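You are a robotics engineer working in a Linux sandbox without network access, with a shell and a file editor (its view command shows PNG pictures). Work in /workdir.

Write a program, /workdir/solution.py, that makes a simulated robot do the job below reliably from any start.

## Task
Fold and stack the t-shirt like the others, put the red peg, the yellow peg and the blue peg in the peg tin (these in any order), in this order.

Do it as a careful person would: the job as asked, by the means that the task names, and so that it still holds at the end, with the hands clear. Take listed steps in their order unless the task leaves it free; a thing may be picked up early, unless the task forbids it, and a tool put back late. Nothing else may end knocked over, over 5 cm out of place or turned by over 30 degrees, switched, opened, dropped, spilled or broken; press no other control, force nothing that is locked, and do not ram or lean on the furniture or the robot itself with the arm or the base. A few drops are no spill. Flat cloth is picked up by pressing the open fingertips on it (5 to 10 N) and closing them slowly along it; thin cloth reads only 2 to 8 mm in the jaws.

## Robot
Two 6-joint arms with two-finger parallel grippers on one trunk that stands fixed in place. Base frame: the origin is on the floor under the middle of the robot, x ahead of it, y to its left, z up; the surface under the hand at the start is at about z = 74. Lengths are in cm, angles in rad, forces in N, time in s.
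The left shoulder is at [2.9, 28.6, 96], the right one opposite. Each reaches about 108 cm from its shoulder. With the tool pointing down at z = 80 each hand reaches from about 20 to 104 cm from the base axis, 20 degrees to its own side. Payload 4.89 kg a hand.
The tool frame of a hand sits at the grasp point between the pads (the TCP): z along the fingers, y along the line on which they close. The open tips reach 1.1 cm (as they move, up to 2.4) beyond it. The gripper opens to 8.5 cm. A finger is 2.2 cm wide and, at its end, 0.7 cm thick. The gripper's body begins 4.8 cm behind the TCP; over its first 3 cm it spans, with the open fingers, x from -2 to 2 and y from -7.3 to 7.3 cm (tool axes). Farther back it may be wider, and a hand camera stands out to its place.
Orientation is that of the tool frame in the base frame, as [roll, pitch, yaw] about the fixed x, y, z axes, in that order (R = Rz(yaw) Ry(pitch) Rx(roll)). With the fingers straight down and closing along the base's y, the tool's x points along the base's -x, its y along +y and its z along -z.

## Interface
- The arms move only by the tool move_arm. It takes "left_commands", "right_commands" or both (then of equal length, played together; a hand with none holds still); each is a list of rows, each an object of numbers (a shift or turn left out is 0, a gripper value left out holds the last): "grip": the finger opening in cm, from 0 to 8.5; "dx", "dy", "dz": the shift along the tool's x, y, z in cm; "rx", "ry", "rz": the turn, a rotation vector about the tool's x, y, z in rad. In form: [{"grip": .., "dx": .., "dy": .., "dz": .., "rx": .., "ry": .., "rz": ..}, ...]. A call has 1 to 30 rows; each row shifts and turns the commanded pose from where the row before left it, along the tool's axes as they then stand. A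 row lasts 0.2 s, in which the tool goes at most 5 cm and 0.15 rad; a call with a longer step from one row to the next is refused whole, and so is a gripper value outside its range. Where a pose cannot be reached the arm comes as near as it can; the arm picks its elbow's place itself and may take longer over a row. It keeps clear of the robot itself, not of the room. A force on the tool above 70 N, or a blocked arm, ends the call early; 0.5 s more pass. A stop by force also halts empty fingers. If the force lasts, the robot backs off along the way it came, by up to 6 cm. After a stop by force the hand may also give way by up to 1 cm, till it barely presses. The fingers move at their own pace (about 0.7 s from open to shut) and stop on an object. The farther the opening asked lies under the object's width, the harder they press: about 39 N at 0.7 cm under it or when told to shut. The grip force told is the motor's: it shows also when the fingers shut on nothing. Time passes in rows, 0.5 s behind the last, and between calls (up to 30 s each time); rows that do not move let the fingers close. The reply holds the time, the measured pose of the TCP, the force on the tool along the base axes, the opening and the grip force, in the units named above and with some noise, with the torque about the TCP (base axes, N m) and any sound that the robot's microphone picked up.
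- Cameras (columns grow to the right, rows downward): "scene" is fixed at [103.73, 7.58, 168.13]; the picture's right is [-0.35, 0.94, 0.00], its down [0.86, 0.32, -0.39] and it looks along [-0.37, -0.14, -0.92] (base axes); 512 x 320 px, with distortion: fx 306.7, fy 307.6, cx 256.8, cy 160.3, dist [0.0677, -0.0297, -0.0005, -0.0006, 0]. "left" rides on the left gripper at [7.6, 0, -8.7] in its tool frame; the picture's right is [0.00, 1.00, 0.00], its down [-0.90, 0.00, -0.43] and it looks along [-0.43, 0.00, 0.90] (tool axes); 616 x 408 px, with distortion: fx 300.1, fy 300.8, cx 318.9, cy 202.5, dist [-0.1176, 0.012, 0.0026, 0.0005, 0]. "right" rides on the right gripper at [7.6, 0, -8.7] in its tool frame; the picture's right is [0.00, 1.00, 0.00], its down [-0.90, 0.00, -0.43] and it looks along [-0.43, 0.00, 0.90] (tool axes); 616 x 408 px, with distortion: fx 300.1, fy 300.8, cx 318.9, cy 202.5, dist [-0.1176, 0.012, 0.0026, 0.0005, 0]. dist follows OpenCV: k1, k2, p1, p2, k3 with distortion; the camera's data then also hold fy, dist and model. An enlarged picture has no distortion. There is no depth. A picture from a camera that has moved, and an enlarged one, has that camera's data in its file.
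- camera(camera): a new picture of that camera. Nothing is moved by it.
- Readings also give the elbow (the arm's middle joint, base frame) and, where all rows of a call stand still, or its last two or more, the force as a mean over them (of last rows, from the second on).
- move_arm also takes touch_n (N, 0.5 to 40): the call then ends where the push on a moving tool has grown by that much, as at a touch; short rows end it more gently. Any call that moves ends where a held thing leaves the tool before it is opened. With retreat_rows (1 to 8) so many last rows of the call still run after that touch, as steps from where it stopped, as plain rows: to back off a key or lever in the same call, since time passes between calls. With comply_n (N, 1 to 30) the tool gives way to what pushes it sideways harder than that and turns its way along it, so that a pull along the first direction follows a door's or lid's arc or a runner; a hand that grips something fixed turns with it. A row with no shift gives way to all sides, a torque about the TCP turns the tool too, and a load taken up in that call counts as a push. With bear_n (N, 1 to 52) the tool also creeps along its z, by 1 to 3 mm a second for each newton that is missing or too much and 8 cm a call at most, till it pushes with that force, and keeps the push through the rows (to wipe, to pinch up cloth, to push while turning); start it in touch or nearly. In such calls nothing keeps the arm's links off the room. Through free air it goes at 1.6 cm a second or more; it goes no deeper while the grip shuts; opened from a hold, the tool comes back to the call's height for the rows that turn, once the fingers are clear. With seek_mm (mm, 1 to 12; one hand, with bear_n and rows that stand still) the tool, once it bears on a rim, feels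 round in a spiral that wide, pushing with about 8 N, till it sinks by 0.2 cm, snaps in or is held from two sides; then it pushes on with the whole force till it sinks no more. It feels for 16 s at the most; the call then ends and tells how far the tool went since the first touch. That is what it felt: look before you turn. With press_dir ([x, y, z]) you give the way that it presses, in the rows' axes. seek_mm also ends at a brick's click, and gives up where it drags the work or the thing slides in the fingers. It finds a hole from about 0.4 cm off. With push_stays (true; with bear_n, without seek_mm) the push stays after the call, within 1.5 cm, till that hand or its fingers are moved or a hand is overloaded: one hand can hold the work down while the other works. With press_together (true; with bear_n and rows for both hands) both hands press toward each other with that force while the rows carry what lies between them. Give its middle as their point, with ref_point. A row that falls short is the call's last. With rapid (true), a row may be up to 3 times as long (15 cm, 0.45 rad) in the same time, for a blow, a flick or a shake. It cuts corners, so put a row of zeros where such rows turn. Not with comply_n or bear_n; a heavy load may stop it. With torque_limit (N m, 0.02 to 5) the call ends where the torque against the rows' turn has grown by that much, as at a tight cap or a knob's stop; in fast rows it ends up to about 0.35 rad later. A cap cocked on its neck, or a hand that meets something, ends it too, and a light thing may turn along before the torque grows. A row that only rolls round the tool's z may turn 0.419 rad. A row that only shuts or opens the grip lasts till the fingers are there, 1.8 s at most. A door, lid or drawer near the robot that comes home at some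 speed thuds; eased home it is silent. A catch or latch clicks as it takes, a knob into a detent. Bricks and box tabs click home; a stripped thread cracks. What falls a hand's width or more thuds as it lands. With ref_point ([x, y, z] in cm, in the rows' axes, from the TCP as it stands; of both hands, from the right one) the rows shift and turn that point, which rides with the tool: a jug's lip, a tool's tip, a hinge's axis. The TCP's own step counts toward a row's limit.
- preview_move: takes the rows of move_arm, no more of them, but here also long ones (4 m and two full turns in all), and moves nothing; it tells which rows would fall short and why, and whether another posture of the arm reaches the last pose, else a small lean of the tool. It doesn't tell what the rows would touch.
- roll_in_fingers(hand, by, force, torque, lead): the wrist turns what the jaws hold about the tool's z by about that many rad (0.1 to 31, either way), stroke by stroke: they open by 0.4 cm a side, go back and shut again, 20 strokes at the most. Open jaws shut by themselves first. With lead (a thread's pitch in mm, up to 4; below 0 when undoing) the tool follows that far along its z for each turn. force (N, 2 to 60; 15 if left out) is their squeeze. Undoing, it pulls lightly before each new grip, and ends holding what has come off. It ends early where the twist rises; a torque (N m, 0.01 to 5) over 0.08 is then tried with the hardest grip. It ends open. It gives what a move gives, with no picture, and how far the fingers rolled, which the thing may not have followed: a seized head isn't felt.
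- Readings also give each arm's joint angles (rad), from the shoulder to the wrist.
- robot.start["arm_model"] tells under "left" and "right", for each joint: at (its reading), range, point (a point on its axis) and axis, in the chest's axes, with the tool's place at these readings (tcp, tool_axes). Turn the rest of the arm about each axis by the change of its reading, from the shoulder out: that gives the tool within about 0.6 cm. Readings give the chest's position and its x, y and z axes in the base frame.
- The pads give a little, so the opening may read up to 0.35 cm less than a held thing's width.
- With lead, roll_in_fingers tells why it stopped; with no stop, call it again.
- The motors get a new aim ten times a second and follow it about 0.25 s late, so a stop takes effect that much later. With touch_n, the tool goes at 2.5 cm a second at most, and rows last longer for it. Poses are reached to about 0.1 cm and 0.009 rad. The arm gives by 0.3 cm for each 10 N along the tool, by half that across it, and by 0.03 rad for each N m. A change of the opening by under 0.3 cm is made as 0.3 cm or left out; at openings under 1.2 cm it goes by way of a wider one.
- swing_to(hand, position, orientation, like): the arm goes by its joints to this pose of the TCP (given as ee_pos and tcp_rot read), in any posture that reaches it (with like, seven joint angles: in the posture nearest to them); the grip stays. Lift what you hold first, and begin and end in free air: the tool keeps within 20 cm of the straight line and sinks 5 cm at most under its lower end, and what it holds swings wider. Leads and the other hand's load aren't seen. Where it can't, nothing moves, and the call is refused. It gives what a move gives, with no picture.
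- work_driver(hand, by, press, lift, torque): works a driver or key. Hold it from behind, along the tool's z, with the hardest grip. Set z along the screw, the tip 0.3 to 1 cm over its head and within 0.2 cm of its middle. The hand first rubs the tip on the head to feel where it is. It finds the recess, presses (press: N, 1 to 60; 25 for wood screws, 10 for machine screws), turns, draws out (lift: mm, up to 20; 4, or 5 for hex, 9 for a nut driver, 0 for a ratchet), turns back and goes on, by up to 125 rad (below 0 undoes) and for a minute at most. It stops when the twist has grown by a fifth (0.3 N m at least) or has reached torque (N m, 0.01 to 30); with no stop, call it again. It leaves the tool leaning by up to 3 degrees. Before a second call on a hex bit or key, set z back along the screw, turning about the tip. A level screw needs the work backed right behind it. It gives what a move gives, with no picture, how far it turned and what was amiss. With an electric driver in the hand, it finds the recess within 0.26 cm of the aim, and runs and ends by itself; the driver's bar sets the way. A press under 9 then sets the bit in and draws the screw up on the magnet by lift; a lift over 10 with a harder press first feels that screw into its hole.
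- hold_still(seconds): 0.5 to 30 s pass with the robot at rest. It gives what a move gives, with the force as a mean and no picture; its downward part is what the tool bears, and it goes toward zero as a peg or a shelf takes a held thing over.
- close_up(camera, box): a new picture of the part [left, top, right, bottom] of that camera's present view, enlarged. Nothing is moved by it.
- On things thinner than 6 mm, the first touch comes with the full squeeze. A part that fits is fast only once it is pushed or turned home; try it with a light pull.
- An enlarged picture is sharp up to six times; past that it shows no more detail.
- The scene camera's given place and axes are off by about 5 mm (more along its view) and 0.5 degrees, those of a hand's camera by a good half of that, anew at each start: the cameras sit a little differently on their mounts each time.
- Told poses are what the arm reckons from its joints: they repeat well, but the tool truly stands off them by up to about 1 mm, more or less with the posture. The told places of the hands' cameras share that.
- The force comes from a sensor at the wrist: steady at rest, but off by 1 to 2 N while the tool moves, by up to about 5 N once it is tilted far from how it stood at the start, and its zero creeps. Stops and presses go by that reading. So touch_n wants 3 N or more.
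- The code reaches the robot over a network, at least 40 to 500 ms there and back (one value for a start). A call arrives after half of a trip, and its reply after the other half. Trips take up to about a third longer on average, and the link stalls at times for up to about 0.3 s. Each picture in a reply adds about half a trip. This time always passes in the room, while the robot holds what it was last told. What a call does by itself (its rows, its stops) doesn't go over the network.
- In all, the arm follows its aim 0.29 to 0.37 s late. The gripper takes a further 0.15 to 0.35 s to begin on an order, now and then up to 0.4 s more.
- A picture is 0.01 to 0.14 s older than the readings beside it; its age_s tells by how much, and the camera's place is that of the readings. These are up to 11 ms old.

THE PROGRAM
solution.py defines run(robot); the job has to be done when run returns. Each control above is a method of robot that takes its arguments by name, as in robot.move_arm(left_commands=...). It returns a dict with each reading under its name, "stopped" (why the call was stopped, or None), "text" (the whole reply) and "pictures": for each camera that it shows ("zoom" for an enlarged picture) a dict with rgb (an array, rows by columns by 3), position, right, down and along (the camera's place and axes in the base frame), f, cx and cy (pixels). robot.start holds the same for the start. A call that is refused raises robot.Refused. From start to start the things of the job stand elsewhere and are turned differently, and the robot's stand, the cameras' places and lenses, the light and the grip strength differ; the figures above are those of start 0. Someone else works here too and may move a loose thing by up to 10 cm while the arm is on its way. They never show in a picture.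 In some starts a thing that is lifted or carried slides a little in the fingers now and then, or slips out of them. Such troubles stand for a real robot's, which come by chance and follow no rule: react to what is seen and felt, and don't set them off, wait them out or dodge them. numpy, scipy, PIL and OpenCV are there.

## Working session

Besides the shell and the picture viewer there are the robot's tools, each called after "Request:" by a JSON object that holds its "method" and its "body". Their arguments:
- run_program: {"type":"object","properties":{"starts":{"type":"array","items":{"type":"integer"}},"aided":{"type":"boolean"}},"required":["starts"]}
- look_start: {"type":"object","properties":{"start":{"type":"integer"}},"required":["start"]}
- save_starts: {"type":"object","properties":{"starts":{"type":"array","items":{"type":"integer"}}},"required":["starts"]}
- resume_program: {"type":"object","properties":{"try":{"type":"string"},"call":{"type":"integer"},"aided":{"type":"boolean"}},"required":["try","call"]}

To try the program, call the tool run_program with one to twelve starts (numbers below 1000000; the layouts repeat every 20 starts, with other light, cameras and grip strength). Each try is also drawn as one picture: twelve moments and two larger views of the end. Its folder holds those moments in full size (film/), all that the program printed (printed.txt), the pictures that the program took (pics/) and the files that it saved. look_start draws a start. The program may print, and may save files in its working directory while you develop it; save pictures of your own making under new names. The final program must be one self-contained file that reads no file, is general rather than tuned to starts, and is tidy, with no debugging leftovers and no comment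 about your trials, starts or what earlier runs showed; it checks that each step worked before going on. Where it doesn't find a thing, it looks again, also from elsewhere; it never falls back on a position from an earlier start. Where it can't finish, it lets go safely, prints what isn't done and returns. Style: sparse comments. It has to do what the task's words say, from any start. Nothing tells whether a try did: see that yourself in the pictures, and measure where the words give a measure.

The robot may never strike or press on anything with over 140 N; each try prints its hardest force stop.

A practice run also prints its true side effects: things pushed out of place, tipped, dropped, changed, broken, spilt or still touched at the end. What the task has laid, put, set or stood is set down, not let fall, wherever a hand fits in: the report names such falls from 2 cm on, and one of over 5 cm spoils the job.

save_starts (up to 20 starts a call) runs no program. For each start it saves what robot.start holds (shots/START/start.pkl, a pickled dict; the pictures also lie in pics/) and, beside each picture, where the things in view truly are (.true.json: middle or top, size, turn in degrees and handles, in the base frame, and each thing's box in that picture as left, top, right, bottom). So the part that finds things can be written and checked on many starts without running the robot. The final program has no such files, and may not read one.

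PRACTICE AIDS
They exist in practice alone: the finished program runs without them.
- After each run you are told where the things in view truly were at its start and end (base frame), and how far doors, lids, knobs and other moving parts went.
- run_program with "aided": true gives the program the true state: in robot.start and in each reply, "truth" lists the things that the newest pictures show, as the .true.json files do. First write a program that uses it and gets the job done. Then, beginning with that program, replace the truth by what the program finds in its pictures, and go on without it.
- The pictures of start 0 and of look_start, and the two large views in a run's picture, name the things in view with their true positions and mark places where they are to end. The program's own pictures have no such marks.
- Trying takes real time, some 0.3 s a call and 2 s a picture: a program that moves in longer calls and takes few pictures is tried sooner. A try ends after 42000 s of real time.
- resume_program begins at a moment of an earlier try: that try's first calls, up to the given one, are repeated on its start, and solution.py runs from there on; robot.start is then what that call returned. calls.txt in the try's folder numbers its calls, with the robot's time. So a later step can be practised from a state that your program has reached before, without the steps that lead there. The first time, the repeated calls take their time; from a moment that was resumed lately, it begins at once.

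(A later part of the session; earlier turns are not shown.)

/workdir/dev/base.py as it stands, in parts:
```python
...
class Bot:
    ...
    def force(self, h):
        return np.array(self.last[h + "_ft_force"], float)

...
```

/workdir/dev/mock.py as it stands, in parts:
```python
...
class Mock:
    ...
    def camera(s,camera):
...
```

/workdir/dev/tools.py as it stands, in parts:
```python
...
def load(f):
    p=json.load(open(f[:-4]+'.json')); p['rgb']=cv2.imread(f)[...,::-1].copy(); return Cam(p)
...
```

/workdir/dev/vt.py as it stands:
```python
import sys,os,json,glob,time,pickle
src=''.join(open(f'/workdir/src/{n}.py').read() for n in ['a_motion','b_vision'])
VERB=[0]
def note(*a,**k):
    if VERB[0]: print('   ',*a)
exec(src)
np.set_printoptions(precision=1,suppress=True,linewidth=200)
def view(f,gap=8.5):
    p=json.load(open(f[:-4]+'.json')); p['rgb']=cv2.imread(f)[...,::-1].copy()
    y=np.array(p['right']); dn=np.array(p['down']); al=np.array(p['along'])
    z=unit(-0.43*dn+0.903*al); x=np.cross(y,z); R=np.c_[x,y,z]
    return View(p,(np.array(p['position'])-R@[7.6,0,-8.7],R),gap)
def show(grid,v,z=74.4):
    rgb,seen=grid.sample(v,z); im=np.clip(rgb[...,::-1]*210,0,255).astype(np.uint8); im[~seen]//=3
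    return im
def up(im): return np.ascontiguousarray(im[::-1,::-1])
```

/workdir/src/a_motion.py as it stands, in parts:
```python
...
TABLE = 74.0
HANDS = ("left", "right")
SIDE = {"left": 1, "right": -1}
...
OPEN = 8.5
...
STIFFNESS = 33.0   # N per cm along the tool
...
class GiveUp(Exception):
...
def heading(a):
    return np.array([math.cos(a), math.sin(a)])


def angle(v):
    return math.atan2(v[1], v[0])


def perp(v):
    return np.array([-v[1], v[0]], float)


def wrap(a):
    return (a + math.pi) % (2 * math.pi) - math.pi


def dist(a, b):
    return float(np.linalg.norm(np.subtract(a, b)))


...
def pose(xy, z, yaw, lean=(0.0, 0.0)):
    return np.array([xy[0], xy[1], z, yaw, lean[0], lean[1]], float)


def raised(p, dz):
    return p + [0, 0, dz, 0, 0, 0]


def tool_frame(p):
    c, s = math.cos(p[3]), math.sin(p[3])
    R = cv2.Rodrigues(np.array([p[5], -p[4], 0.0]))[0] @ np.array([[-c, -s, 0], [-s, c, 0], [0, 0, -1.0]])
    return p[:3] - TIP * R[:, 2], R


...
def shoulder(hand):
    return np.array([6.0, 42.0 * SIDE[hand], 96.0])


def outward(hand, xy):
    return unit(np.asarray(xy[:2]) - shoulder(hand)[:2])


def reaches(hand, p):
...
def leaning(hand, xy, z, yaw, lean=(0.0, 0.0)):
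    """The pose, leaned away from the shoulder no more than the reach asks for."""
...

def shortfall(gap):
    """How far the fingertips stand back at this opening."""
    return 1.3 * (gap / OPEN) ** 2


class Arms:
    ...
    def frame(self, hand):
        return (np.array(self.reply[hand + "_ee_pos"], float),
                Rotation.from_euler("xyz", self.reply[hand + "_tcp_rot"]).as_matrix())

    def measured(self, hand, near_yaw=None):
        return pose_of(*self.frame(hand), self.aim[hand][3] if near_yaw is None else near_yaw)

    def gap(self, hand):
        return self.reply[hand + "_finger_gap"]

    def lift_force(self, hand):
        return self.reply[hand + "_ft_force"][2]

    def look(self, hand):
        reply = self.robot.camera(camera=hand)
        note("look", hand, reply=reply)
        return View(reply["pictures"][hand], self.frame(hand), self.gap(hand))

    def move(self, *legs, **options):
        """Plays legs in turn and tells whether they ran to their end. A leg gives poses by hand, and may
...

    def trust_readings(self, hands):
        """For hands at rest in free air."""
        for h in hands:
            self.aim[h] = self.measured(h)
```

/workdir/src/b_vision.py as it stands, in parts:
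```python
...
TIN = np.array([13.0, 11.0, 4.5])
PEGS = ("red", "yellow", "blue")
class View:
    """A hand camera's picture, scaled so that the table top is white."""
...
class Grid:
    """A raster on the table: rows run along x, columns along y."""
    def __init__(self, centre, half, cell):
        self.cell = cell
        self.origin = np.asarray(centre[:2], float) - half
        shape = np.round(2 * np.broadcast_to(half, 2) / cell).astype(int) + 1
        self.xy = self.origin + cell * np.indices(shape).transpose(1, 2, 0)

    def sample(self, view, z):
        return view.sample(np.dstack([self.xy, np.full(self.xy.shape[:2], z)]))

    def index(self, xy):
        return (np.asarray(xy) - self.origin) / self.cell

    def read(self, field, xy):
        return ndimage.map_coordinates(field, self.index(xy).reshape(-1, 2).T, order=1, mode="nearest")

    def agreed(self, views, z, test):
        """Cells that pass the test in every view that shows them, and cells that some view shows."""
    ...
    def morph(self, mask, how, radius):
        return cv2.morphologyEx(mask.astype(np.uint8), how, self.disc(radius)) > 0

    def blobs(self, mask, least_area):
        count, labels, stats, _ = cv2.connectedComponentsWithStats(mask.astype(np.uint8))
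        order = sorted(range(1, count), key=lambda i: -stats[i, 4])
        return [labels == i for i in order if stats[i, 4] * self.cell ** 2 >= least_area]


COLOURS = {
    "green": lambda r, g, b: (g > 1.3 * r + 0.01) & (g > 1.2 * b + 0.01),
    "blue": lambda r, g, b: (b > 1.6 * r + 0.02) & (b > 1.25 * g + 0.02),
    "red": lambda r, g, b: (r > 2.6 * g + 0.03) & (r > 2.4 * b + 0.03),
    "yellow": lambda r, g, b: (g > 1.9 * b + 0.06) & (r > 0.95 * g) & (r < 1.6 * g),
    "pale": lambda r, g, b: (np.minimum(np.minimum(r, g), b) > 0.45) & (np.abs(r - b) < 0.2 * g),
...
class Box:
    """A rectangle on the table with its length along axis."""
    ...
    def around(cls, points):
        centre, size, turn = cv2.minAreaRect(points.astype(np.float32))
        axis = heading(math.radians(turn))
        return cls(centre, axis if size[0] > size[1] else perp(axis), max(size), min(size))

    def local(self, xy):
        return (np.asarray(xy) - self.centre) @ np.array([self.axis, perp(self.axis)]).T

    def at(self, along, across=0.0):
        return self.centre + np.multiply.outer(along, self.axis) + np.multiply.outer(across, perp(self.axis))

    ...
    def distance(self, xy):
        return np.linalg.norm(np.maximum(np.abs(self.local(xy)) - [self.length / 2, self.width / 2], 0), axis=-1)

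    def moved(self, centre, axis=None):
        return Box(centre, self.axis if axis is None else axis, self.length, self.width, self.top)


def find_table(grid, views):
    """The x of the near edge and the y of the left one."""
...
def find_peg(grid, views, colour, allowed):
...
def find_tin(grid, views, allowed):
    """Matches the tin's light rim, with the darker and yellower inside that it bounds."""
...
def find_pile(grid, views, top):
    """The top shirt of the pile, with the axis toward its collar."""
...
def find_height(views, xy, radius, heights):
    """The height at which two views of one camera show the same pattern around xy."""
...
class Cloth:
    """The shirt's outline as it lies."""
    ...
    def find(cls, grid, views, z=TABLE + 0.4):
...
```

View /workdir/v/a.png

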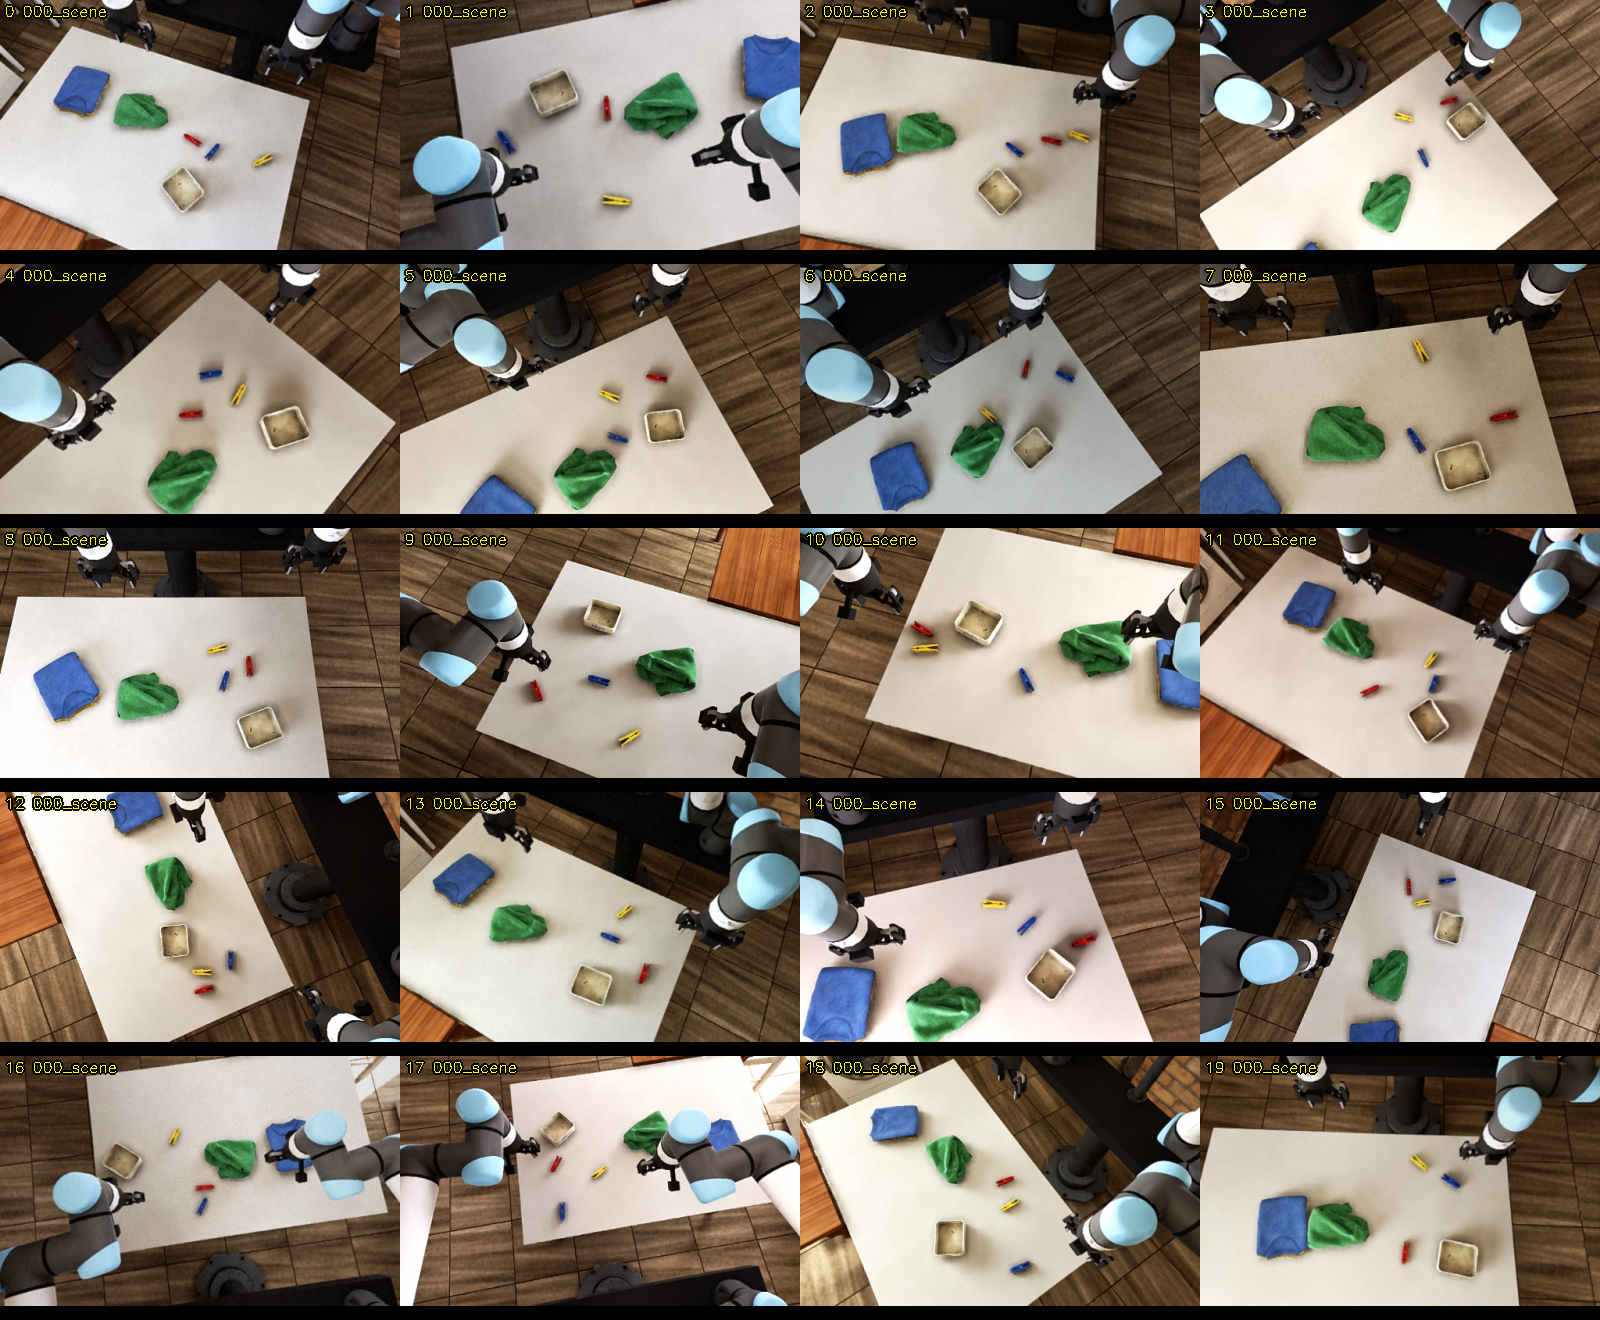

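```bash
cd /workdir; head -40 runs/005_start2/log.txt | cut -c1-260; echo; head -12 runs/005_start5/log.txt | cut -c1-260; sed -n 1,200p dev/base.py | grep -n "def play" -A42
```

```text
variant 1 [ 76.1 -21.5] -0.017875615748834894
  #1 t=1.2 real=2.2 n=2 stop=None l:[ 52.   30.1 107.9] e=0.15 gap=8.53 F=[-0.3  0.   0.7]
  #2 t=2.8 real=3.1 n=4 stop=None r:[ 76.1 -21.5  92.1] e=0.08 gap=2.96 F=[-0.6  0.1  0.3]
  #3 t=16.5 real=882.3 n=12 stop=None r:[ 76.1 -21.4  82.2] e=0.10 gap=0.36 F=[ 0.3 -0.2 -0.4]
  #4 look right ([[74.7, -18.7, 74.1], [75.0, -12.8, 74.2], [73.4, -16.6, 76.2], [81.7, -19.1, 74.1]], [80.9, -12.8, 74.3], 0.21)
  #5 t=21.1 real=300.7 n=17 stop=None r:[ 65.9  -4.  132.1] e=0.15 gap=0.32 F=[-0.2  0.3 -3.7]
  #6 t=22.6 real=78.5 n=3 stop=None l:[ 62.2  16.6 104.2] e=0.26 gap=8.53 F=[0.6 2.2 3.3]
  #7 look left ([[63.2, -6.0, 105.4], [66.4, -3.8, 106.7], [73.9, 3.2, 109.8], [70.0, -5.3, 102.7]], [69.3, -0.4, 112.9], 0.15)
  #8 t=24.4 real=86.5 n=2 stop=None l:[ 52.8  12.5 102. ] e=0.05 gap=8.53 F=[0.  0.7 2.9]
  #9 look left ([[63.2, -6.2, 105.4], [66.5, -3.9, 106.7], [74.2, 3.0, 109.8], [70.2, -5.5, 102.7]], [69.5, -0.6, 112.9], 0.15)
  #10 look scene ([[63.3, -6.1, 105.4], [66.5, -4.0, 106.6], [74.3, 3.0, 109.8], [70.2, -5.6, 102.7]], [69.5, -0.6, 112.9], 0.15)
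lowest [ 69.9  -6.3 105.3]
  #11 t=27.4 real=115.7 n=7 stop=None l:[ 70.   -6.5 105.2] e=0.10 gap=8.53 F=[-0.2  0.8  3.3]
  #12 look left ([[68.9, -10.0, 105.9], [68.9, -6.8, 107.1], [74.7, 2.8, 109.8], [73.0, -8.4, 103.4]], [70.1, -1.5, 112.8], 0.14)
  #13 t=31.5 real=212.3 n=5 stop=None l:[ 70.   -6.5 105.2] e=0.04 gap=0.24 F=[-0.8  0.8  3.3]
  #14 t=33.7 real=119.1 n=10 stop=stopped in row 8 (right hand): the held thing left the tool; the commanded pose is now the measured one l:[ 62.8   8.4 120.2] e=11.20 gap=0.24 F=[ 0.3 -0.2  0.5] r:[ 59.2 -25.7 129.1] e=4.60 gap=0.0 F=[ 0.4  0.1 -0.4]
  #15 look scene ([[63.5, 4.8, 86.8], [71.8, 1.0, 75.7], [70.9, -1.0, 81.2], [64.8, 7.7, 116.7]], [63.5, 7.0, 104.7], 0.14)
  #16 t=36.7 real=111.6 n=5 stop=None l:[ 66.    3.9 141. ] e=0.07 gap=0.24 F=[-0.3  0.4  0.9] r:[ 58. -42. 125.] e=0.05 gap=8.53 F=[ 0.5  0.5 -0.2]
  #17 t=38.4 real=59.4 n=4 stop=None r:[ 62.3 -16.6 104.1] e=0.22 gap=8.53 F=[-2.4 -1.7 -4.4]
  #18 look right ([[68.5, 4.9, 107.8], [69.0, 3.0, 94.4], [71.9, 1.9, 101.1], [67.9, 3.4, 137.5]], [66.2, 5.5, 126.2], 0.11)
  #19 t=41.0 real=87.7 n=2 stop=None r:[ 53.  -12.7 102. ] e=0.21 gap=8.53 F=[-1.9 -1.3 -4.8]
  #20 look right ([[68.5, 5.2, 107.9], [68.9, 3.7, 94.5], [71.8, 2.4, 101.1], [67.9, 3.4, 137.6]], [66.2, 5.6, 126.3], 0.11)
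  #21 look scene ([[68.5, 5.2, 107.9], [69.0, 3.8, 94.5], [71.9, 2.4, 101.1], [67.9, 3.4, 137.6]], [66.2, 5.6, 126.3], 0.11)
lowest [68.9  4.4 97.1]
  #22 t=43.6 real=71.5 n=6 stop=None r:[69.   4.7 97. ] e=0.13 gap=8.53 F=[-1.9 -1.5 -4.5]
  #23 look right ([[69.5, 6.4, 108.1], [70.7, 5.2, 94.8], [73.0, 3.1, 101.3], [67.9, 3.4, 137.6]], [66.3, 5.8, 126.3], 0.1)
  #24 t=50.6 real=250.1 n=5 stop=None r:[69.   4.6 97.1] e=0.04 gap=0.24 F=[-2.  -1.6 -5.1]
span 43.98239079449866
  #25 t=53.9 real=128.0 n=12 stop=None l:[ 66.   17.  122.1] e=0.11 gap=0.24 F=[ 0.1 -0.8 -0.1] r:[ 66. -27. 122.] e=0.04 gap=0.24 F=[ 0.1  1.4 -1.7]
  #26 look scene ([[65.9, -8.1, 97.3], [66.9, -26.7, 118.5], [68.8, -14.0, 94.6], [67.2, 17.4, 118.1]], [66.2, 8.2, 108.2], 0.2)
  #27 look left ([[66.3, -8.1, 97.2], [66.8, -26.7, 118.5], [69.4, -14.0, 94.6], [67.2, 17.4, 118.1]], [66.5, 8.2, 108.2], 0.19)
  #28 t=58.7 real=109.0 n=17 stop=None l:[49.8 17.1 78.1] e=0.23 gap=0.24 F=[0.3 0.3 0.3] r:[ 50.1 -26.9  77.9] e=0.12 gap=0.24 F=[ 0.3 -0.3  0. ]
  #29 look scene ([[71.7, -8.7, 74.2], [50.0, -26.2, 74.6], [76.6, -13.8, 74.1], [50.4, 17.8, 74.1]], [64.1, 9.3, 74.2], 0.49)
  #30 t=61.1 real=44.6 n=3 stop=None r:[ 50.1 -26.9  78.1] e=0.06 gap=5.0 F=[ 0.2  0.  -0.3]
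  #31 t=62.6 real=23.9 n=3 stop=None r:[ 50.1 -26.9  88.1] e=0.01 gap=5.0 F=[ 0.3  0.1 -0.5]
  #32 t=64.5 real=32.3 n=5 stop=None r:[ 62.1  -8.9 123.9] e=0.15 gap=8.53 F=[ 0.5  0.3 -0.4]
  #33 look right ([[71.7, -8.7, 74.2], [50.4, -26.1, 74.2], [76.6, -13.8, 74.1], [50.5, 17.8, 74.1]], [64.1, 9.3, 74.2], 0.49)
  #35 look scene ([[71.7, -8.7, 74.2], [50.4, -26.1, 74.2], [76.6, -13.8, 74.1], [50.5, 17.8, 74.1]], [64.1, 9.3, 74.2], 0.49)
far [ 74.  -13.3] keep left
  #36 t=67.8 real=37.2 n=4 stop=None r:[ 74.2 -13.2  86.5] e=0.17 gap=4.0 F=[-0.1  0.6  0. ]

variant 5 [88.1 -7.1] -0.017875615748834894
  #1 t=1.3 real=2.4 n=2 stop=None l:[ 52.  30. 108.] e=0.03 gap=8.5 F=[-0.7 -0.4 -0.2]
  #2 t=4.0 real=4.8 n=4 stop=None r:[88.  -7.2 87.6] e=0.12 gap=4.03 F=[-0.6 -0.5  0.1]
  #3 t=17.4 real=1002.3 n=12 stop=None r:[88.1 -7.1 78. ] e=0.07 gap=0.38 F=[ 0.4 -0.5  0.8]
  #4 look right ([[84.0, -16.8, 74.1], [84.2, -10.9, 74.2], [82.5, -14.5, 76.2], [91.0, -17.2, 74.1]], [90.7, -10.8, 74.2], 0.2)
  #5 t=22.3 real=309.4 n=17 stop=None r:[ 66.   -4.1 131.9] e=0.11 gap=0.35 F=[ 0.  -0.6  1.1]
  #6 t=24.0 real=79.1 n=3 stop=None l:[ 62.5  16.6 104.1] e=0.08 gap=8.5 F=[0.1 1.3 1. ]
  #7 look left ([[64.2, -9.7, 91.8], [62.0, -3.9, 98.2], [71.4, 0.6, 118.5], [68.5, -2.4, 98.5]], [72.5, -3.4, 121.3], 0.11)
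  #8 t=26.0 real=74.6 n=2 stop=None l:[ 53.   12.3 102. ] e=0.04 gap=8.5 F=[-0.1  0.8  0.5]
  #9 look left ([[64.4, -9.8, 91.8], [62.3, -4.0, 98.2], [71.4, 0.7, 118.6], [68.9, -2.6, 98.5]], [72.7, -3.2, 121.3], 0.11)
  #10 look scene ([[64.6, -9.8, 91.8], [62.4, -4.2, 98.2], [71.4, 0.7, 118.6], [68.9, -2.7, 98.5]], [72.7, -3.2, 121.4], 0.11)
lowest [62.  -8.4 94.8]
113:    def play(self, paths, grips=None, **kw):
114-        n = len(next(iter(paths.values())))
115-        rep = None
116-        for i in range(0, n, 30):
117-            args = {}
118-            for h, path in paths.items():
119-                g = (grips or {}).get(h)
120-                g = list(g) if isinstance(g, (list, np.ndarray)) else [g] * n
121-                args[h + "_commands"] = self.rows(self.cmd[h], path[i:i + 30], g[i:i + 30])
122-            t = time.time()
123-            rep = self.took(self.r.move_arm(**args, **kw))
124-            for h, path in paths.items():
125-                self.cmd[h] = self.pose(h)
126-            log(f"  #{self.n} t={rep['clock']:.1f} real={time.time()-t:.1f} n={len(path[i:i+30])} stop={rep['stopped']}", *[
127-                f"{h[0]}:{self.pos(h)} e={np.linalg.norm(self.pos(h)-paths[h][i:i+30][-1][0]):.2f} gap={self.gap(h)} F={self.force(h)}" for h in paths])
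128-            if rep["stopped"]:
129-                break
130-        return rep
131-
132-    def go(self, step=4.5, grip=None, n_min=1, **kw):
133-        """kw: left/right = list of (position, rotation) waypoints."""
134-        ways = {h: kw.pop(h) for h in HANDS if h in kw}
135-        ways = {h: [w] if isinstance(w, tuple) else list(w) for h, w in ways.items()}
136-        cur = {h: self.cmd[h] for h in ways}
137-        paths = {h: [] for h in ways}
138-        for k in range(max(map(len, ways.values()))):
139-            to = {}
140-            for h, w in ways.items():
141-                p, R = w[min(k, len(w) - 1)]
142-                to[h] = (cur[h][0] if p is None else np.array(p, float), cur[h][1] if R is None else R)
143-            turn = {h: Rot.from_matrix(cur[h][1].T @ to[h][1]).as_rotvec() for h in ways}
144-            n = max([n_min] + [math.ceil(max(np.linalg.norm(to[h][0] - cur[h][0]) / step,
145-                                         np.linalg.norm(turn[h]) / (0.42 if kw.get('rapid') else 0.14))) for h in ways])
146-            for h in ways:
147-                for i in range(1, n + 1):
148-                    paths[h].append((cur[h][0] + (to[h][0] - cur[h][0]) * i / n,
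149-                                     cur[h][1] @ Rot.from_rotvec(turn[h] * i / n).as_matrix()))
150-            cur = to
151-        grips = grip if isinstance(grip, dict) else {h: grip for h in ways}
152-        return self.play(paths, grips, **kw)
153-
154-    def look(self, name):
155-        t = time.time()
```

```bash
cd /workdir; for s in 0 2 3 5 8 12; do echo == $s; grep -E "variant|#3 |#4 |#5 |#6 |#7 |#8 |#9 |#10 look" runs/005_start$s/log.txt | grep -E "variant|look|gap=0" | cut -c1-190; done; python3 - <<'E'
exec(open('dev/vt.py').read())
import glob
for n in range(20):
    p=pickle.load(open(f'shots/{n}/start.pkl','rb'))['pictures']['scene']
    v=View(p,(np.array(p['position'])+[0,0,50],np.eye(3)),8.5)
    v.tool=(np.array([0,0,300.]),np.eye(3))
    g=Grid((70,-10),np.array([55,85.]),0.5)
    # no finger mask
    def sample(points,v=v):
        ray=(points-v.at); q=ray@v.axes.T; x,y=q[...,0]/q[...,2],q[...,1]/q[...,2]; r2=x*x+y*y
        k1,k2,p1,p2,k3=v.lens; gg=1+r2*(k1+r2*k2); u=x*gg*v.focal[0]+v.centre[0]; w=y*gg*v.focal[1]+v.centre[1]
        return cv2.remap(v.rgb,u.astype(np.float32),w.astype(np.float32),cv2.INTER_LINEAR),(r2<1.2)&(u>1)&(u<510)&(w>1)&(w<318)
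    v.sample=sample
    pale=g.agreed([v],74,COLOURS['pale'])[0]; top=g.blobs(g.morph(pale,cv2.MORPH_OPEN,3),1000)[0]
    P=g.xy[top]; print(n,np.percentile(P[:,0],0.3),np.percentile(P[:,1],99.8),end=' | ')
E
```

```text
== 0
variant 0 [ 63.6 -31. ] 8.881784197001252e-16
  #4 t=8.2 real=280.0 n=10 stop=None r:[ 63.7 -31.1  76.7] e=0.19 gap=0.48 F=[ 1.5 -1.   6.9]
  #5 look right ([[68.8, -31.7, 74.1], [68.9, -26.0, 74.2], [67.2, -29.8, 76.2], [75.6, -32.5, 74.1]], [74.9, -26.2, 74.3], 0.19)
  #6 t=12.2 real=334.2 n=16 stop=None r:[ 66.2  -3.8 131.7] e=0.42 gap=0.48 F=[ 3.   0.4 -2.1]
  #8 look left ([[66.4, -2.5, 126.8], [64.5, -0.7, 121.2], [75.2, 1.7, 94.5], [70.2, 4.4, 95.6]], [75.6, -6.5, 93.0], 0.09)
  #10 look left ([[66.3, -2.3, 126.8], [65.0, -0.8, 120.9], [75.7, 0.5, 94.4], [70.8, 3.3, 95.4]], [74.5, -9.2, 93.1], 0.1)
== 2
variant 1 [ 76.1 -21.5] -0.017875615748834894
  #3 t=16.5 real=882.3 n=12 stop=None r:[ 76.1 -21.4  82.2] e=0.10 gap=0.36 F=[ 0.3 -0.2 -0.4]
  #4 look right ([[74.7, -18.7, 74.1], [75.0, -12.8, 74.2], [73.4, -16.6, 76.2], [81.7, -19.1, 74.1]], [80.9, -12.8, 74.3], 0.21)
  #5 t=21.1 real=300.7 n=17 stop=None r:[ 65.9  -4.  132.1] e=0.15 gap=0.32 F=[-0.2  0.3 -3.7]
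  #7 look left ([[63.2, -6.0, 105.4], [66.4, -3.8, 106.7], [73.9, 3.2, 109.8], [70.0, -5.3, 102.7]], [69.3, -0.4, 112.9], 0.15)
  #9 look left ([[63.2, -6.2, 105.4], [66.5, -3.9, 106.7], [74.2, 3.0, 109.8], [70.2, -5.5, 102.7]], [69.5, -0.6, 112.9], 0.15)
  #10 look scene ([[63.3, -6.1, 105.4], [66.5, -4.0, 106.6], [74.3, 3.0, 109.8], [70.2, -5.6, 102.7]], [69.5, -0.6, 112.9], 0.15)
== 3
variant 2 [ 81.4 -12.7] 0.21149392072969486
  #3 t=7.8 real=180.8 n=12 stop=None r:[ 81.4 -12.8  76.8] e=0.30 gap=0.65 F=[ 0.9 -1.2  5.8]
  #4 look right ([[86.5, -12.4, 74.1], [85.5, -6.7, 74.2], [84.6, -10.9, 76.1], [93.4, -11.8, 74.1]], [91.4, -5.7, 74.3], 0.2)
  #5 t=12.2 real=338.4 n=15 stop=None r:[ 66.1  -3.9 131.7] e=0.34 gap=0.53 F=[ 1.6 -0.2 -1.6]
  #7 look left ([[66.2, -0.5, 125.6], [66.0, 2.6, 121.2], [75.9, -0.8, 94.1], [71.1, 2.5, 94.8]], [68.5, -5.9, 92.8], 0.1)
  #9 look left ([[66.2, -0.5, 125.6], [66.0, 2.5, 121.2], [76.2, -1.0, 94.2], [71.3, 2.2, 94.8]], [68.7, -6.2, 92.8], 0.1)
  #10 look scene ([[66.2, -0.6, 125.6], [65.9, 2.4, 121.2], [76.1, -0.9, 94.2], [71.1, 2.2, 94.8]], [68.7, -6.3, 92.8], 0.1)
== 5
variant 5 [88.1 -7.1] -0.017875615748834894
  #3 t=17.4 real=1002.3 n=12 stop=None r:[88.1 -7.1 78. ] e=0.07 gap=0.38 F=[ 0.4 -0.5  0.8]
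  #4 look right ([[84.0, -16.8, 74.1], [84.2, -10.9, 74.2], [82.5, -14.5, 76.2], [91.0, -17.2, 74.1]], [90.7, -10.8, 74.2], 0.2)
  #5 t=22.3 real=309.4 n=17 stop=None r:[ 66.   -4.1 131.9] e=0.11 gap=0.35 F=[ 0.  -0.6  1.1]
  #7 look left ([[64.2, -9.7, 91.8], [62.0, -3.9, 98.2], [71.4, 0.6, 118.5], [68.5, -2.4, 98.5]], [72.5, -3.4, 121.3], 0.11)
  #9 look left ([[64.4, -9.8, 91.8], [62.3, -4.0, 98.2], [71.4, 0.7, 118.6], [68.9, -2.6, 98.5]], [72.7, -3.2, 121.3], 0.11)
  #10 look scene ([[64.6, -9.8, 91.8], [62.4, -4.2, 98.2], [71.4, 0.7, 118.6], [68.9, -2.7, 98.5]], [72.7, -3.2, 121.4], 0.11)
== 8
variant 3 [78.2 -6.2] -0.1846517328884114
  #3 t=14.1 real=744.8 n=12 stop=None r:[78.3 -6.2 78. ] e=0.08 gap=0.24 F=[-0.3  0.1  0.9]
  #4 look right ([[79.1, -9.4, 74.1], [80.1, -3.4, 74.1], [78.1, -7.4, 74.7], [85.8, -10.8, 74.1]], [86.1, -4.2, 74.4], 0.21)
  #5 t=18.0 real=258.6 n=14 stop=None r:[ 66.   -4.  131.9] e=0.09 gap=0.24 F=[-0.2 -0.8 -0.7]
  #7 look left ([[64.2, -9.4, 91.7], [66.0, -4.6, 103.4], [65.3, -2.6, 128.9], [76.4, -7.4, 93.0]], [70.0, 5.6, 112.5], 0.14)
  #9 look left ([[63.6, -8.7, 91.6], [65.6, -4.1, 103.4], [65.3, -2.6, 128.9], [75.8, -6.6, 92.8]], [69.8, 6.0, 112.7], 0.13)
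  #10 look scene ([[63.7, -8.8, 91.6], [65.7, -4.3, 103.4], [65.3, -2.6, 128.9], [76.0, -7.0, 92.9]], [69.9, 5.8, 112.6], 0.14)
== 12
variant 4 [ 73.  -23.9] -0.292187654936079
  #4 t=9.0 real=326.8 n=10 stop=None r:[ 73.1 -23.9  76.9] e=0.21 gap=0.44 F=[ 0.2 -1.2  6.1]
  #5 look right ([[76.4, -25.3, 74.1], [78.8, -19.6, 74.2], [75.9, -22.8, 75.1], [83.2, -28.1, 74.1]], [84.3, -21.7, 74.4], 0.2)
  #6 t=12.9 real=302.1 n=15 stop=None r:[ 66.2  -3.8 131.5] e=0.53 gap=0.4 F=[ 0.3 -0.5 -1.9]
  #8 look left ([[72.4, -0.2, 121.2], [74.7, 1.8, 117.2], [63.2, -1.4, 90.9], [65.7, 0.2, 93.2]], [64.4, -5.3, 90.8], 0.11)
  #10 look left ([[72.3, -0.1, 121.2], [74.5, 2.0, 117.2], [63.2, -1.8, 90.9], [65.6, -0.2, 93.2]], [64.6, -5.7, 90.9], 0.11)
0 38.0 34.0 | 1 39.5 49.0 | 2 38.5 50.0 | 3 49.5 43.0 | 4 39.0 45.0 | 5 43.5 40.5 | 6 39.0 45.0 | 7 39.5 55.5 | 8 39.5 55.5 | 9 39.5 35.0 | 10 34.5 28.5 | 11 40.0 34.0 | 12 49.0 35.0 | 13 39.0 48.0 | 14 38.5 34.5 | 15 44.5 35.0 | 16 39.5 54.5 | 17 39.5 35.0 | 18 49.5 44.5 | 19 44.5 39.0 | 
```

```bash
cd /workdir; python3 --version; python3 - <<'E'
import re
s=open('src/a_motion.py').read()
s=s.replace('''def shortfall(gap):''','''def level(hand, xy, z, yaw, play=0.0, tilt=0.0):
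    """The nearest pose in reach with both fingertips at one height, turned by play at most; or None."""
    options = itertools.product(np.arange(-play, play + 0.01, 0.1), np.arange(-0.8, 0.81, 0.05))
    for turn, lean in sorted(options, key=lambda o: 1.5 * abs(o[0]) + abs(o[1] - tilt)):
        p = pose(xy, z + 1.1 * abs(math.sin(lean)), yaw + turn, lean * heading(yaw + turn))
        if reaches(hand, p) and reaches(hand, raised(p, 8)):
            return p
    return None


def closing(hand, way, turn=0.0):
    """The easier yaw at which the jaws close along way, for a hand that is to turn by turn afterwards."""
    easy = -0.45 * SIDE[hand] - turn / 2
    return easy + wrap(2 * (angle(way) - math.pi / 2 - easy)) / 2


def backed(p, by):
    return p - np.r_[by * tool_frame(p)[1][:, 2], 0, 0, 0]


def shortfall(gap):''')
s=s.replace('''        reply = self.robot.camera(camera=hand)
        note("look", hand, reply=reply)
        return View(reply["pictures"][hand], self.frame(hand), self.gap(hand))
''','''        self.reply = self.robot.camera(camera=hand)
        note("look", hand, reply=self.reply)
        self.trust_reading(hand)
        return View(self.reply["pictures"][hand], self.frame(hand), self.gap(hand))

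    def trust_reading(self, hand, push=0.0):
        """Takes the commanded place from the reading of a hand at rest that pushes with this force."""
        self.aim[hand] = np.r_[backed(self.measured(hand), -push / STIFFNESS)[:3], self.aim[hand][3:]]
''')
s=s[:s.index('''
    def trust_readings''')]
s=s.replace('''    def lift_force(self, hand):
        return self.reply[hand + "_ft_force"][2]

''','')
open('src/a_motion.py','w').write(s)
s=open('src/b_vision.py').read()
s=s.replace('''        self.xy = self.origin + cell * np.indices(shape).transpose(1, 2, 0)

    def sample(self, view, z):
        return view.sample(np.dstack([self.xy, np.full(self.xy.shape[:2], z)]))
''','''        self.xy = self.origin + cell * np.indices(shape).transpose(1, 2, 0)
        self.samples = {}

    def sample(self, view, z):
        if (view, z) not in self.samples:
            self.samples[view, z] = view.sample(np.dstack([self.xy, np.full(self.xy.shape[:2], z)]))
        return self.samples[view, z]
''')
open('src/b_vision.py','w').write(s)
E
cat > src/c_job.py <<'E'


# The job

STATIONS = ((46, -10), (68, -10), (57, 6), (57, -26), (78, -2), (38, -18))
PEG_OPENING = 3.8
PRESS = 7.0


class Workplace:
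    """The table and the rigid things on it."""

    def __init__(self, robot):
        self.arms = Arms(robot)
        self.views = []
        self.table = self.site = self.pile = self.heap = self.tin = self.tin_home = None
        self.pegs = {}

    def rest(self, hand):
        return pose((48, 45 if hand == "left" else -56), 112, 0.0)

    def travel(self, poses, grip=OPEN, then=()):
        """Takes hands to their poses by way of free air, and any other hand aside."""
        aim = self.arms.aim
        to = {h: poses[h] if h in poses else self.rest(h) for h in HANDS}
        legs = [{**to, "grip": grip, "step": 11}]
        low = [h for h in HANDS if aim[h][2] < TABLE + 10 and dist(aim[h][:2], to[h][:2]) > 4]
        if low:
            legs.insert(0, {**{h: raised(aim[h], TABLE + 12 - aim[h][2]) for h in low}, "step": 8})
        return self.arms.move(*legs, *then)

    def search(self, what, finder, fresh=True):
        """Runs finder on views of the whole table, from more and more places."""
        found = None if fresh or not self.views else finder(self.views)
        views = []
        for x, y in STATIONS:
            if found is not None:
                break
            self.travel({h: leaning(h, (x, y + 32 * SIDE[h]), 130, 0.0) for h in HANDS})
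            views += [self.arms.look(h) for h in HANDS]
            if len(views) >= 4:
                self.views = views[-4:]
                found = finder(self.views)
        if found is None:
            raise GiveUp(f"{what} cannot be found")
        return found

    def peer(self, hand, xy, distance=24.0, yaw=None):
        yaw = angle(outward(hand, xy)) if yaw is None else yaw
        for lean in np.arange(0, 1.0, 0.05):
            p = backed(pose(xy, TABLE, yaw, lean * outward(hand, xy)), distance)
            if reaches(hand, p):
                break
        self.travel({hand: p}, then=[{hand: p}])
        return self.arms.look(hand)

    def whole(self, cell=0.25):
        return Grid(self.table.centre, np.array([self.table.length, self.table.width]) / 2, cell)

    def on_table(self, xy):
        return self.table.distance(xy) == 0

    def peg_in(self, grid, views, colour):
        def allowed(xy):
            return self.on_table(xy) and self.pile.distance(xy) > 2.5

        for some in [views] + [[v] for v in views if len(views) > 1]:
            peg = find_peg(grid, some, colour, allowed)
            if peg:
                return peg
        return None

    def tin_in(self, grid, views):
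        return find_tin(grid, views, self.on_table(grid.xy))

    def survey(self):
        near, left = self.search("the table", lambda v: find_table(Grid((65, -10), np.array([45, 85]), 0.5), v))
        self.near = near
        self.table = Box((near + 40, left - 60), (1, 0), 80, 120)
        self.pile = self.search("the pile", lambda v: find_pile(self.whole(), v, TABLE + 3), False)
        self.heap = self.search("the t-shirt", lambda v: Cloth.find(self.whole(), v, TABLE + 1.5), False)
        self.tin = self.search("the tin", lambda v: self.tin_in(self.whole(), v), False)
        for colour in PEGS:
            self.pegs[colour] = self.search(f"the {colour} peg", lambda v: self.peg_in(self.whole(), v, colour), False)
        self.measure_pile()
        corners = self.pile.corners()
        self.middle = max(0.0, corners[:, 1].max() + 27)
        self.far = min(near + 43, 90.0)
        self.site = [Box((self.far - 28, self.middle), (1, 0), 50, 54), Box((self.far - 21, self.middle), (1, 0), 50, 38)]
        note("survey", near, left, self.middle, self.pile, self.tin, self.heap.centre, self.pegs)

    def measure_pile(self):
        centre = self.pile.centre
        views = [self.peer("right", centre + (0, dy), 30, 0.0) for dy in (-8, 8)]
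        heights = np.arange(TABLE + 0.5, TABLE + 14, 0.2)
        top = find_height(views, centre, 7.0, heights) or find_height(views, centre, 13.0, heights)
        note("pile top", top, find_height(views, centre, 13.0, heights))
        self.pile = find_pile(Grid(centre, 24, 0.2), views, (top or self.pile.top) - 0.6) or self.pile
        self.pile.top = top or self.pile.top

    def pinpoint(self, what, hand, thing, finder):
        """Looks at a thing from close by, following it if it has been moved."""
        for _ in range(4):
            view = self.peer(hand, thing.centre)
            found = finder(Grid(thing.centre, 20, 0.2), [view])
            if found and dist(found.centre, thing.centre) < 3:
                note("pinpoint", what, found)
                return found
            thing = found or self.search(what, lambda v: finder(self.whole(), v))
        raise GiveUp(f"{what} cannot be made out")

    def pinpoint_tin(self, hand):
        self.tin = self.pinpoint("the tin", hand, self.tin, self.tin_in)

    def pinpoint_peg(self, hand, colour):
        self.pegs[colour] = self.pinpoint(f"the {colour} peg", hand, self.pegs[colour],
                                          lambda grid, views: self.peg_in(grid, views, colour))

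    def handiest(self, *places):
        return min(HANDS, key=lambda h: max(dist(xy, shoulder(h)[:2]) for xy in places))

    def lower(self, hand, p, height=3.0):
        """Feels its way down to a pose and tells by how much it fell short."""
        self.arms.move({hand: raised(p, height)})
        self.arms.move({hand: p, "step": 0.5}, touch_n=8)
        return self.arms.measured(hand)[2] - p[2]

    def take(self, hand, p, opening, height):
        self.travel({hand: raised(p, 13)}, opening)
        if self.lower(hand, p, height) > 0.7:
            self.arms.move({hand: raised(p, 13)})
            return False
        self.arms.move({hand: self.arms.aim[hand], "grip": 0.0})
        return True

    def let_go(self, hand, opening):
        p = self.arms.aim[hand]
        self.arms.move({hand: p, "grip": opening}, {hand: backed(p, 5), "step": 2.5}, {hand: raised(backed(p, 5), 8)})

    def room(self, thing, others, margin):
        """Places on the table for a thing, and how much room it has at each."""
        places = Grid(self.table.centre, np.array([self.table.length, self.table.width]) / 2, 1.0).xy.reshape(-1, 2)
        rim = np.vstack([thing.corners(), (thing.corners() + np.roll(thing.corners(), 1, 0)) / 2]) - thing.centre
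        points = places[:, None] + rim
        room = (np.array([self.table.length, self.table.width]) / 2 - np.abs(self.table.local(points))).min((1, 2)) - 1
        for box in self.site:
            room = np.minimum(room, box.distance(points).min(1))
        for box in others + [self.pile, Box.around(self.heap.points)]:
            room = np.minimum(room, box.distance(points).min(1) - margin)
        return places, room

    def in_site(self, thing):
        return min(box.distance(np.vstack([thing.corners(), thing.centre])).min() for box in self.site) < 0.01

    def tin_grip(self, hand, goal):
        """The poses that hold the tin by a wall where it stands and at goal."""
        tin, best = self.tin, (np.inf, None)
        turn = wrap(2 * (angle(goal.axis) - angle(tin.axis))) / 2
        goal = goal.moved(goal.centre, heading(angle(tin.axis) + turn))
        for side in ((1, 0), (-1, 0), (0, 1), (0, -1)):
            spot = np.array(side) * (TIN[:2] / 2 - 0.2)
            yaw = closing(hand, tin.at(*spot) - tin.centre, turn)
            for lean in sorted(np.arange(-0.7, 0.71, 0.1), key=abs):
                poses = [pose(box.at(*spot), TABLE + 2.2, y, lean * heading(y)) for box, y in ((tin, yaw), (goal, yaw + turn))]
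                if abs(lean) < best[0] and all(reaches(hand, raised(p, dz)) for p in poses for dz in (0, 13)):
                    best = (abs(lean), poses)
        return best[1]

    def move_tin(self, goal):
        hand = self.handiest(self.tin.centre, goal.centre)
        for _ in range(4):
            self.pinpoint_tin(hand)
            if dist(self.tin.centre, goal.centre) < 1.5 and abs(self.tin.axis @ goal.axis) > 0.97:
                return
            poses = self.tin_grip(hand, goal)
            if poses is None:
                break
            if self.take(hand, poses[0], 3.2, 4.0):
                self.arms.move(*({hand: raised(p, 4), "step": 3} for p in poses))
                self.lower(hand, poses[1], 1.5)
                self.let_go(hand, 3.2)
                self.tin = goal
        raise GiveUp("the tin cannot be moved")

    def park_tin(self):
        hand = self.handiest(self.tin.centre)
        self.pinpoint_tin(hand)
        self.tin_home = self.tin
        places, room = self.room(self.tin, [p for p in self.pegs.values()], 2.0)
        strain = np.maximum(np.linalg.norm(places - shoulder(hand)[:2], axis=1) - 96, 0)
        cost = np.linalg.norm(places - self.tin.centre, axis=1) + 2 * strain - 6 * np.minimum(room, 2)
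        for i in np.argsort(np.where(room > 0.5, cost, np.inf))[:min(np.sum(room > 0.5), 60)]:
            if self.tin_grip(hand, self.tin.moved(places[i])):
                note("park tin", places[i], room[i])
                return self.move_tin(self.tin.moved(places[i]))
        raise GiveUp("there is no room for the tin")

    def carry_peg(self, hand, colour, goal, opening):
        """Sets a peg down at goal and tells whether it arrived in the fingers."""
        self.pinpoint_peg(hand, colour)
        peg = self.pegs[colour]
        start = level(hand, peg.centre, TABLE + 0.3, closing(hand, perp(peg.axis)), 0.2)
        end = level(hand, goal.centre, goal.top + 0.3, closing(hand, perp(goal.axis)), 0.3)
        if start is None or end is None:
            raise GiveUp(f"the {colour} peg is out of reach")
        if not self.take(hand, start, PEG_OPENING, 3.0):
            return False
        held = 0.9 < self.arms.gap(hand) < 3.0
        height = 11 if self.heap else 7.5
        held = held and self.arms.move({hand: raised(start, height)}, {hand: raised(end, height)})
        if held:
            self.lower(hand, end, 5.5 if goal.top > TABLE else 2.0)
            self.pegs[colour] = goal
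        self.let_go(hand, opening if held else PEG_OPENING)
        return held

    def park_peg(self, colour):
        for _ in range(4):
            peg = self.pegs[colour]
            others = [p for c, p in self.pegs.items() if c != colour] + [self.tin] + [self.tin_home] * bool(self.tin_home)
            places, room = self.room(peg.moved(peg.centre, (1, 0)), others, 2.5)
            costs = {}
            for h in HANDS:
                far = np.maximum(np.linalg.norm(places - shoulder(h)[:2], axis=1), dist(peg.centre, shoulder(h)[:2]))
                strain = np.maximum(far - 90, 0) + 8 * (h != self.handiest(self.tin.centre))
                costs[h] = 0.05 * np.linalg.norm(places - peg.centre, axis=1) + 0.5 * strain - np.minimum(room, 4)
                costs[h][room < 0.5] = np.inf
            hand = min(HANDS, key=lambda h: costs[h].min())
            i = np.argmin(costs[hand])
            note("park peg", colour, hand, places[i], room[i])
            if np.isinf(costs[hand][i]):
                break
            if self.carry_peg(hand, colour, peg.moved(places[i], (1, 0)), PEG_OPENING):
                return
        raise GiveUp(f"the {colour} peg cannot be put aside")

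    def clear_site(self):
        for _ in range(3):
            if self.in_site(self.tin):
                self.park_tin()
            strays = [colour for colour in PEGS if self.in_site(self.pegs[colour])]
            for colour in strays:
                self.park_peg(colour)
            if not strays:
                return
            for i, colour in enumerate(PEGS):
                self.pegs[colour] = self.search(f"the {colour} peg", lambda v: self.peg_in(self.whole(), v, colour), i == 0)

    def pegs_inside(self, hand):
        """Looks into the tin; gives the places of the pegs that lie in it."""
        self.pinpoint_tin(hand)
        view, grid = self.arms.look(hand), Grid(self.tin.centre, 9, 0.15)
        inner = Box(self.tin.centre, self.tin.axis, TIN[0] - 0.5, TIN[1] - 0.5).distance(grid.xy) == 0
        masks = {colour: grid.agreed([view], TABLE + 1.6, COLOURS[colour])[0] & inner for colour in PEGS}
        return {colour: grid.xy[m] for colour, m in masks.items() if m.sum() * grid.cell ** 2 > 3}

    def fill_tin(self):
        self.heap = None
        if self.tin_home:
            self.move_tin(self.tin_home)
        for _ in range(9):
            inside = self.pegs_inside(self.handiest(self.tin.centre))
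            note("inside", {c: p.mean(0) for c, p in inside.items()})
            todo = [colour for colour in PEGS if colour not in inside]
            if not todo:
                return
            colour = todo[0]
            hand = self.handiest(self.tin.centre, self.pegs[colour].centre)
            if max(dist(thing.centre, shoulder(hand)[:2]) for thing in (self.tin, self.pegs[colour])) > 101:
                halfway = self.pegs[colour].moved((self.near + 12, self.middle), (1, 0))
                self.carry_peg(self.handiest(self.pegs[colour].centre), colour, halfway, PEG_OPENING)
                continue
            taken = np.concatenate([self.tin.local(p)[:, 0] for p in inside.values()] + [[99.0]])
            slot = max((-3.1, 3.1, 0.0), key=lambda s: min(np.abs(taken - s).min(), 3.0))
            self.carry_peg(hand, colour, Box(self.tin.at(slot), perp(self.tin.axis), 8, 2.1, TABLE + 0.4), 2.8)
        raise GiveUp("not all pegs are in the tin")
E
```

```text
Python 3.13.15
```

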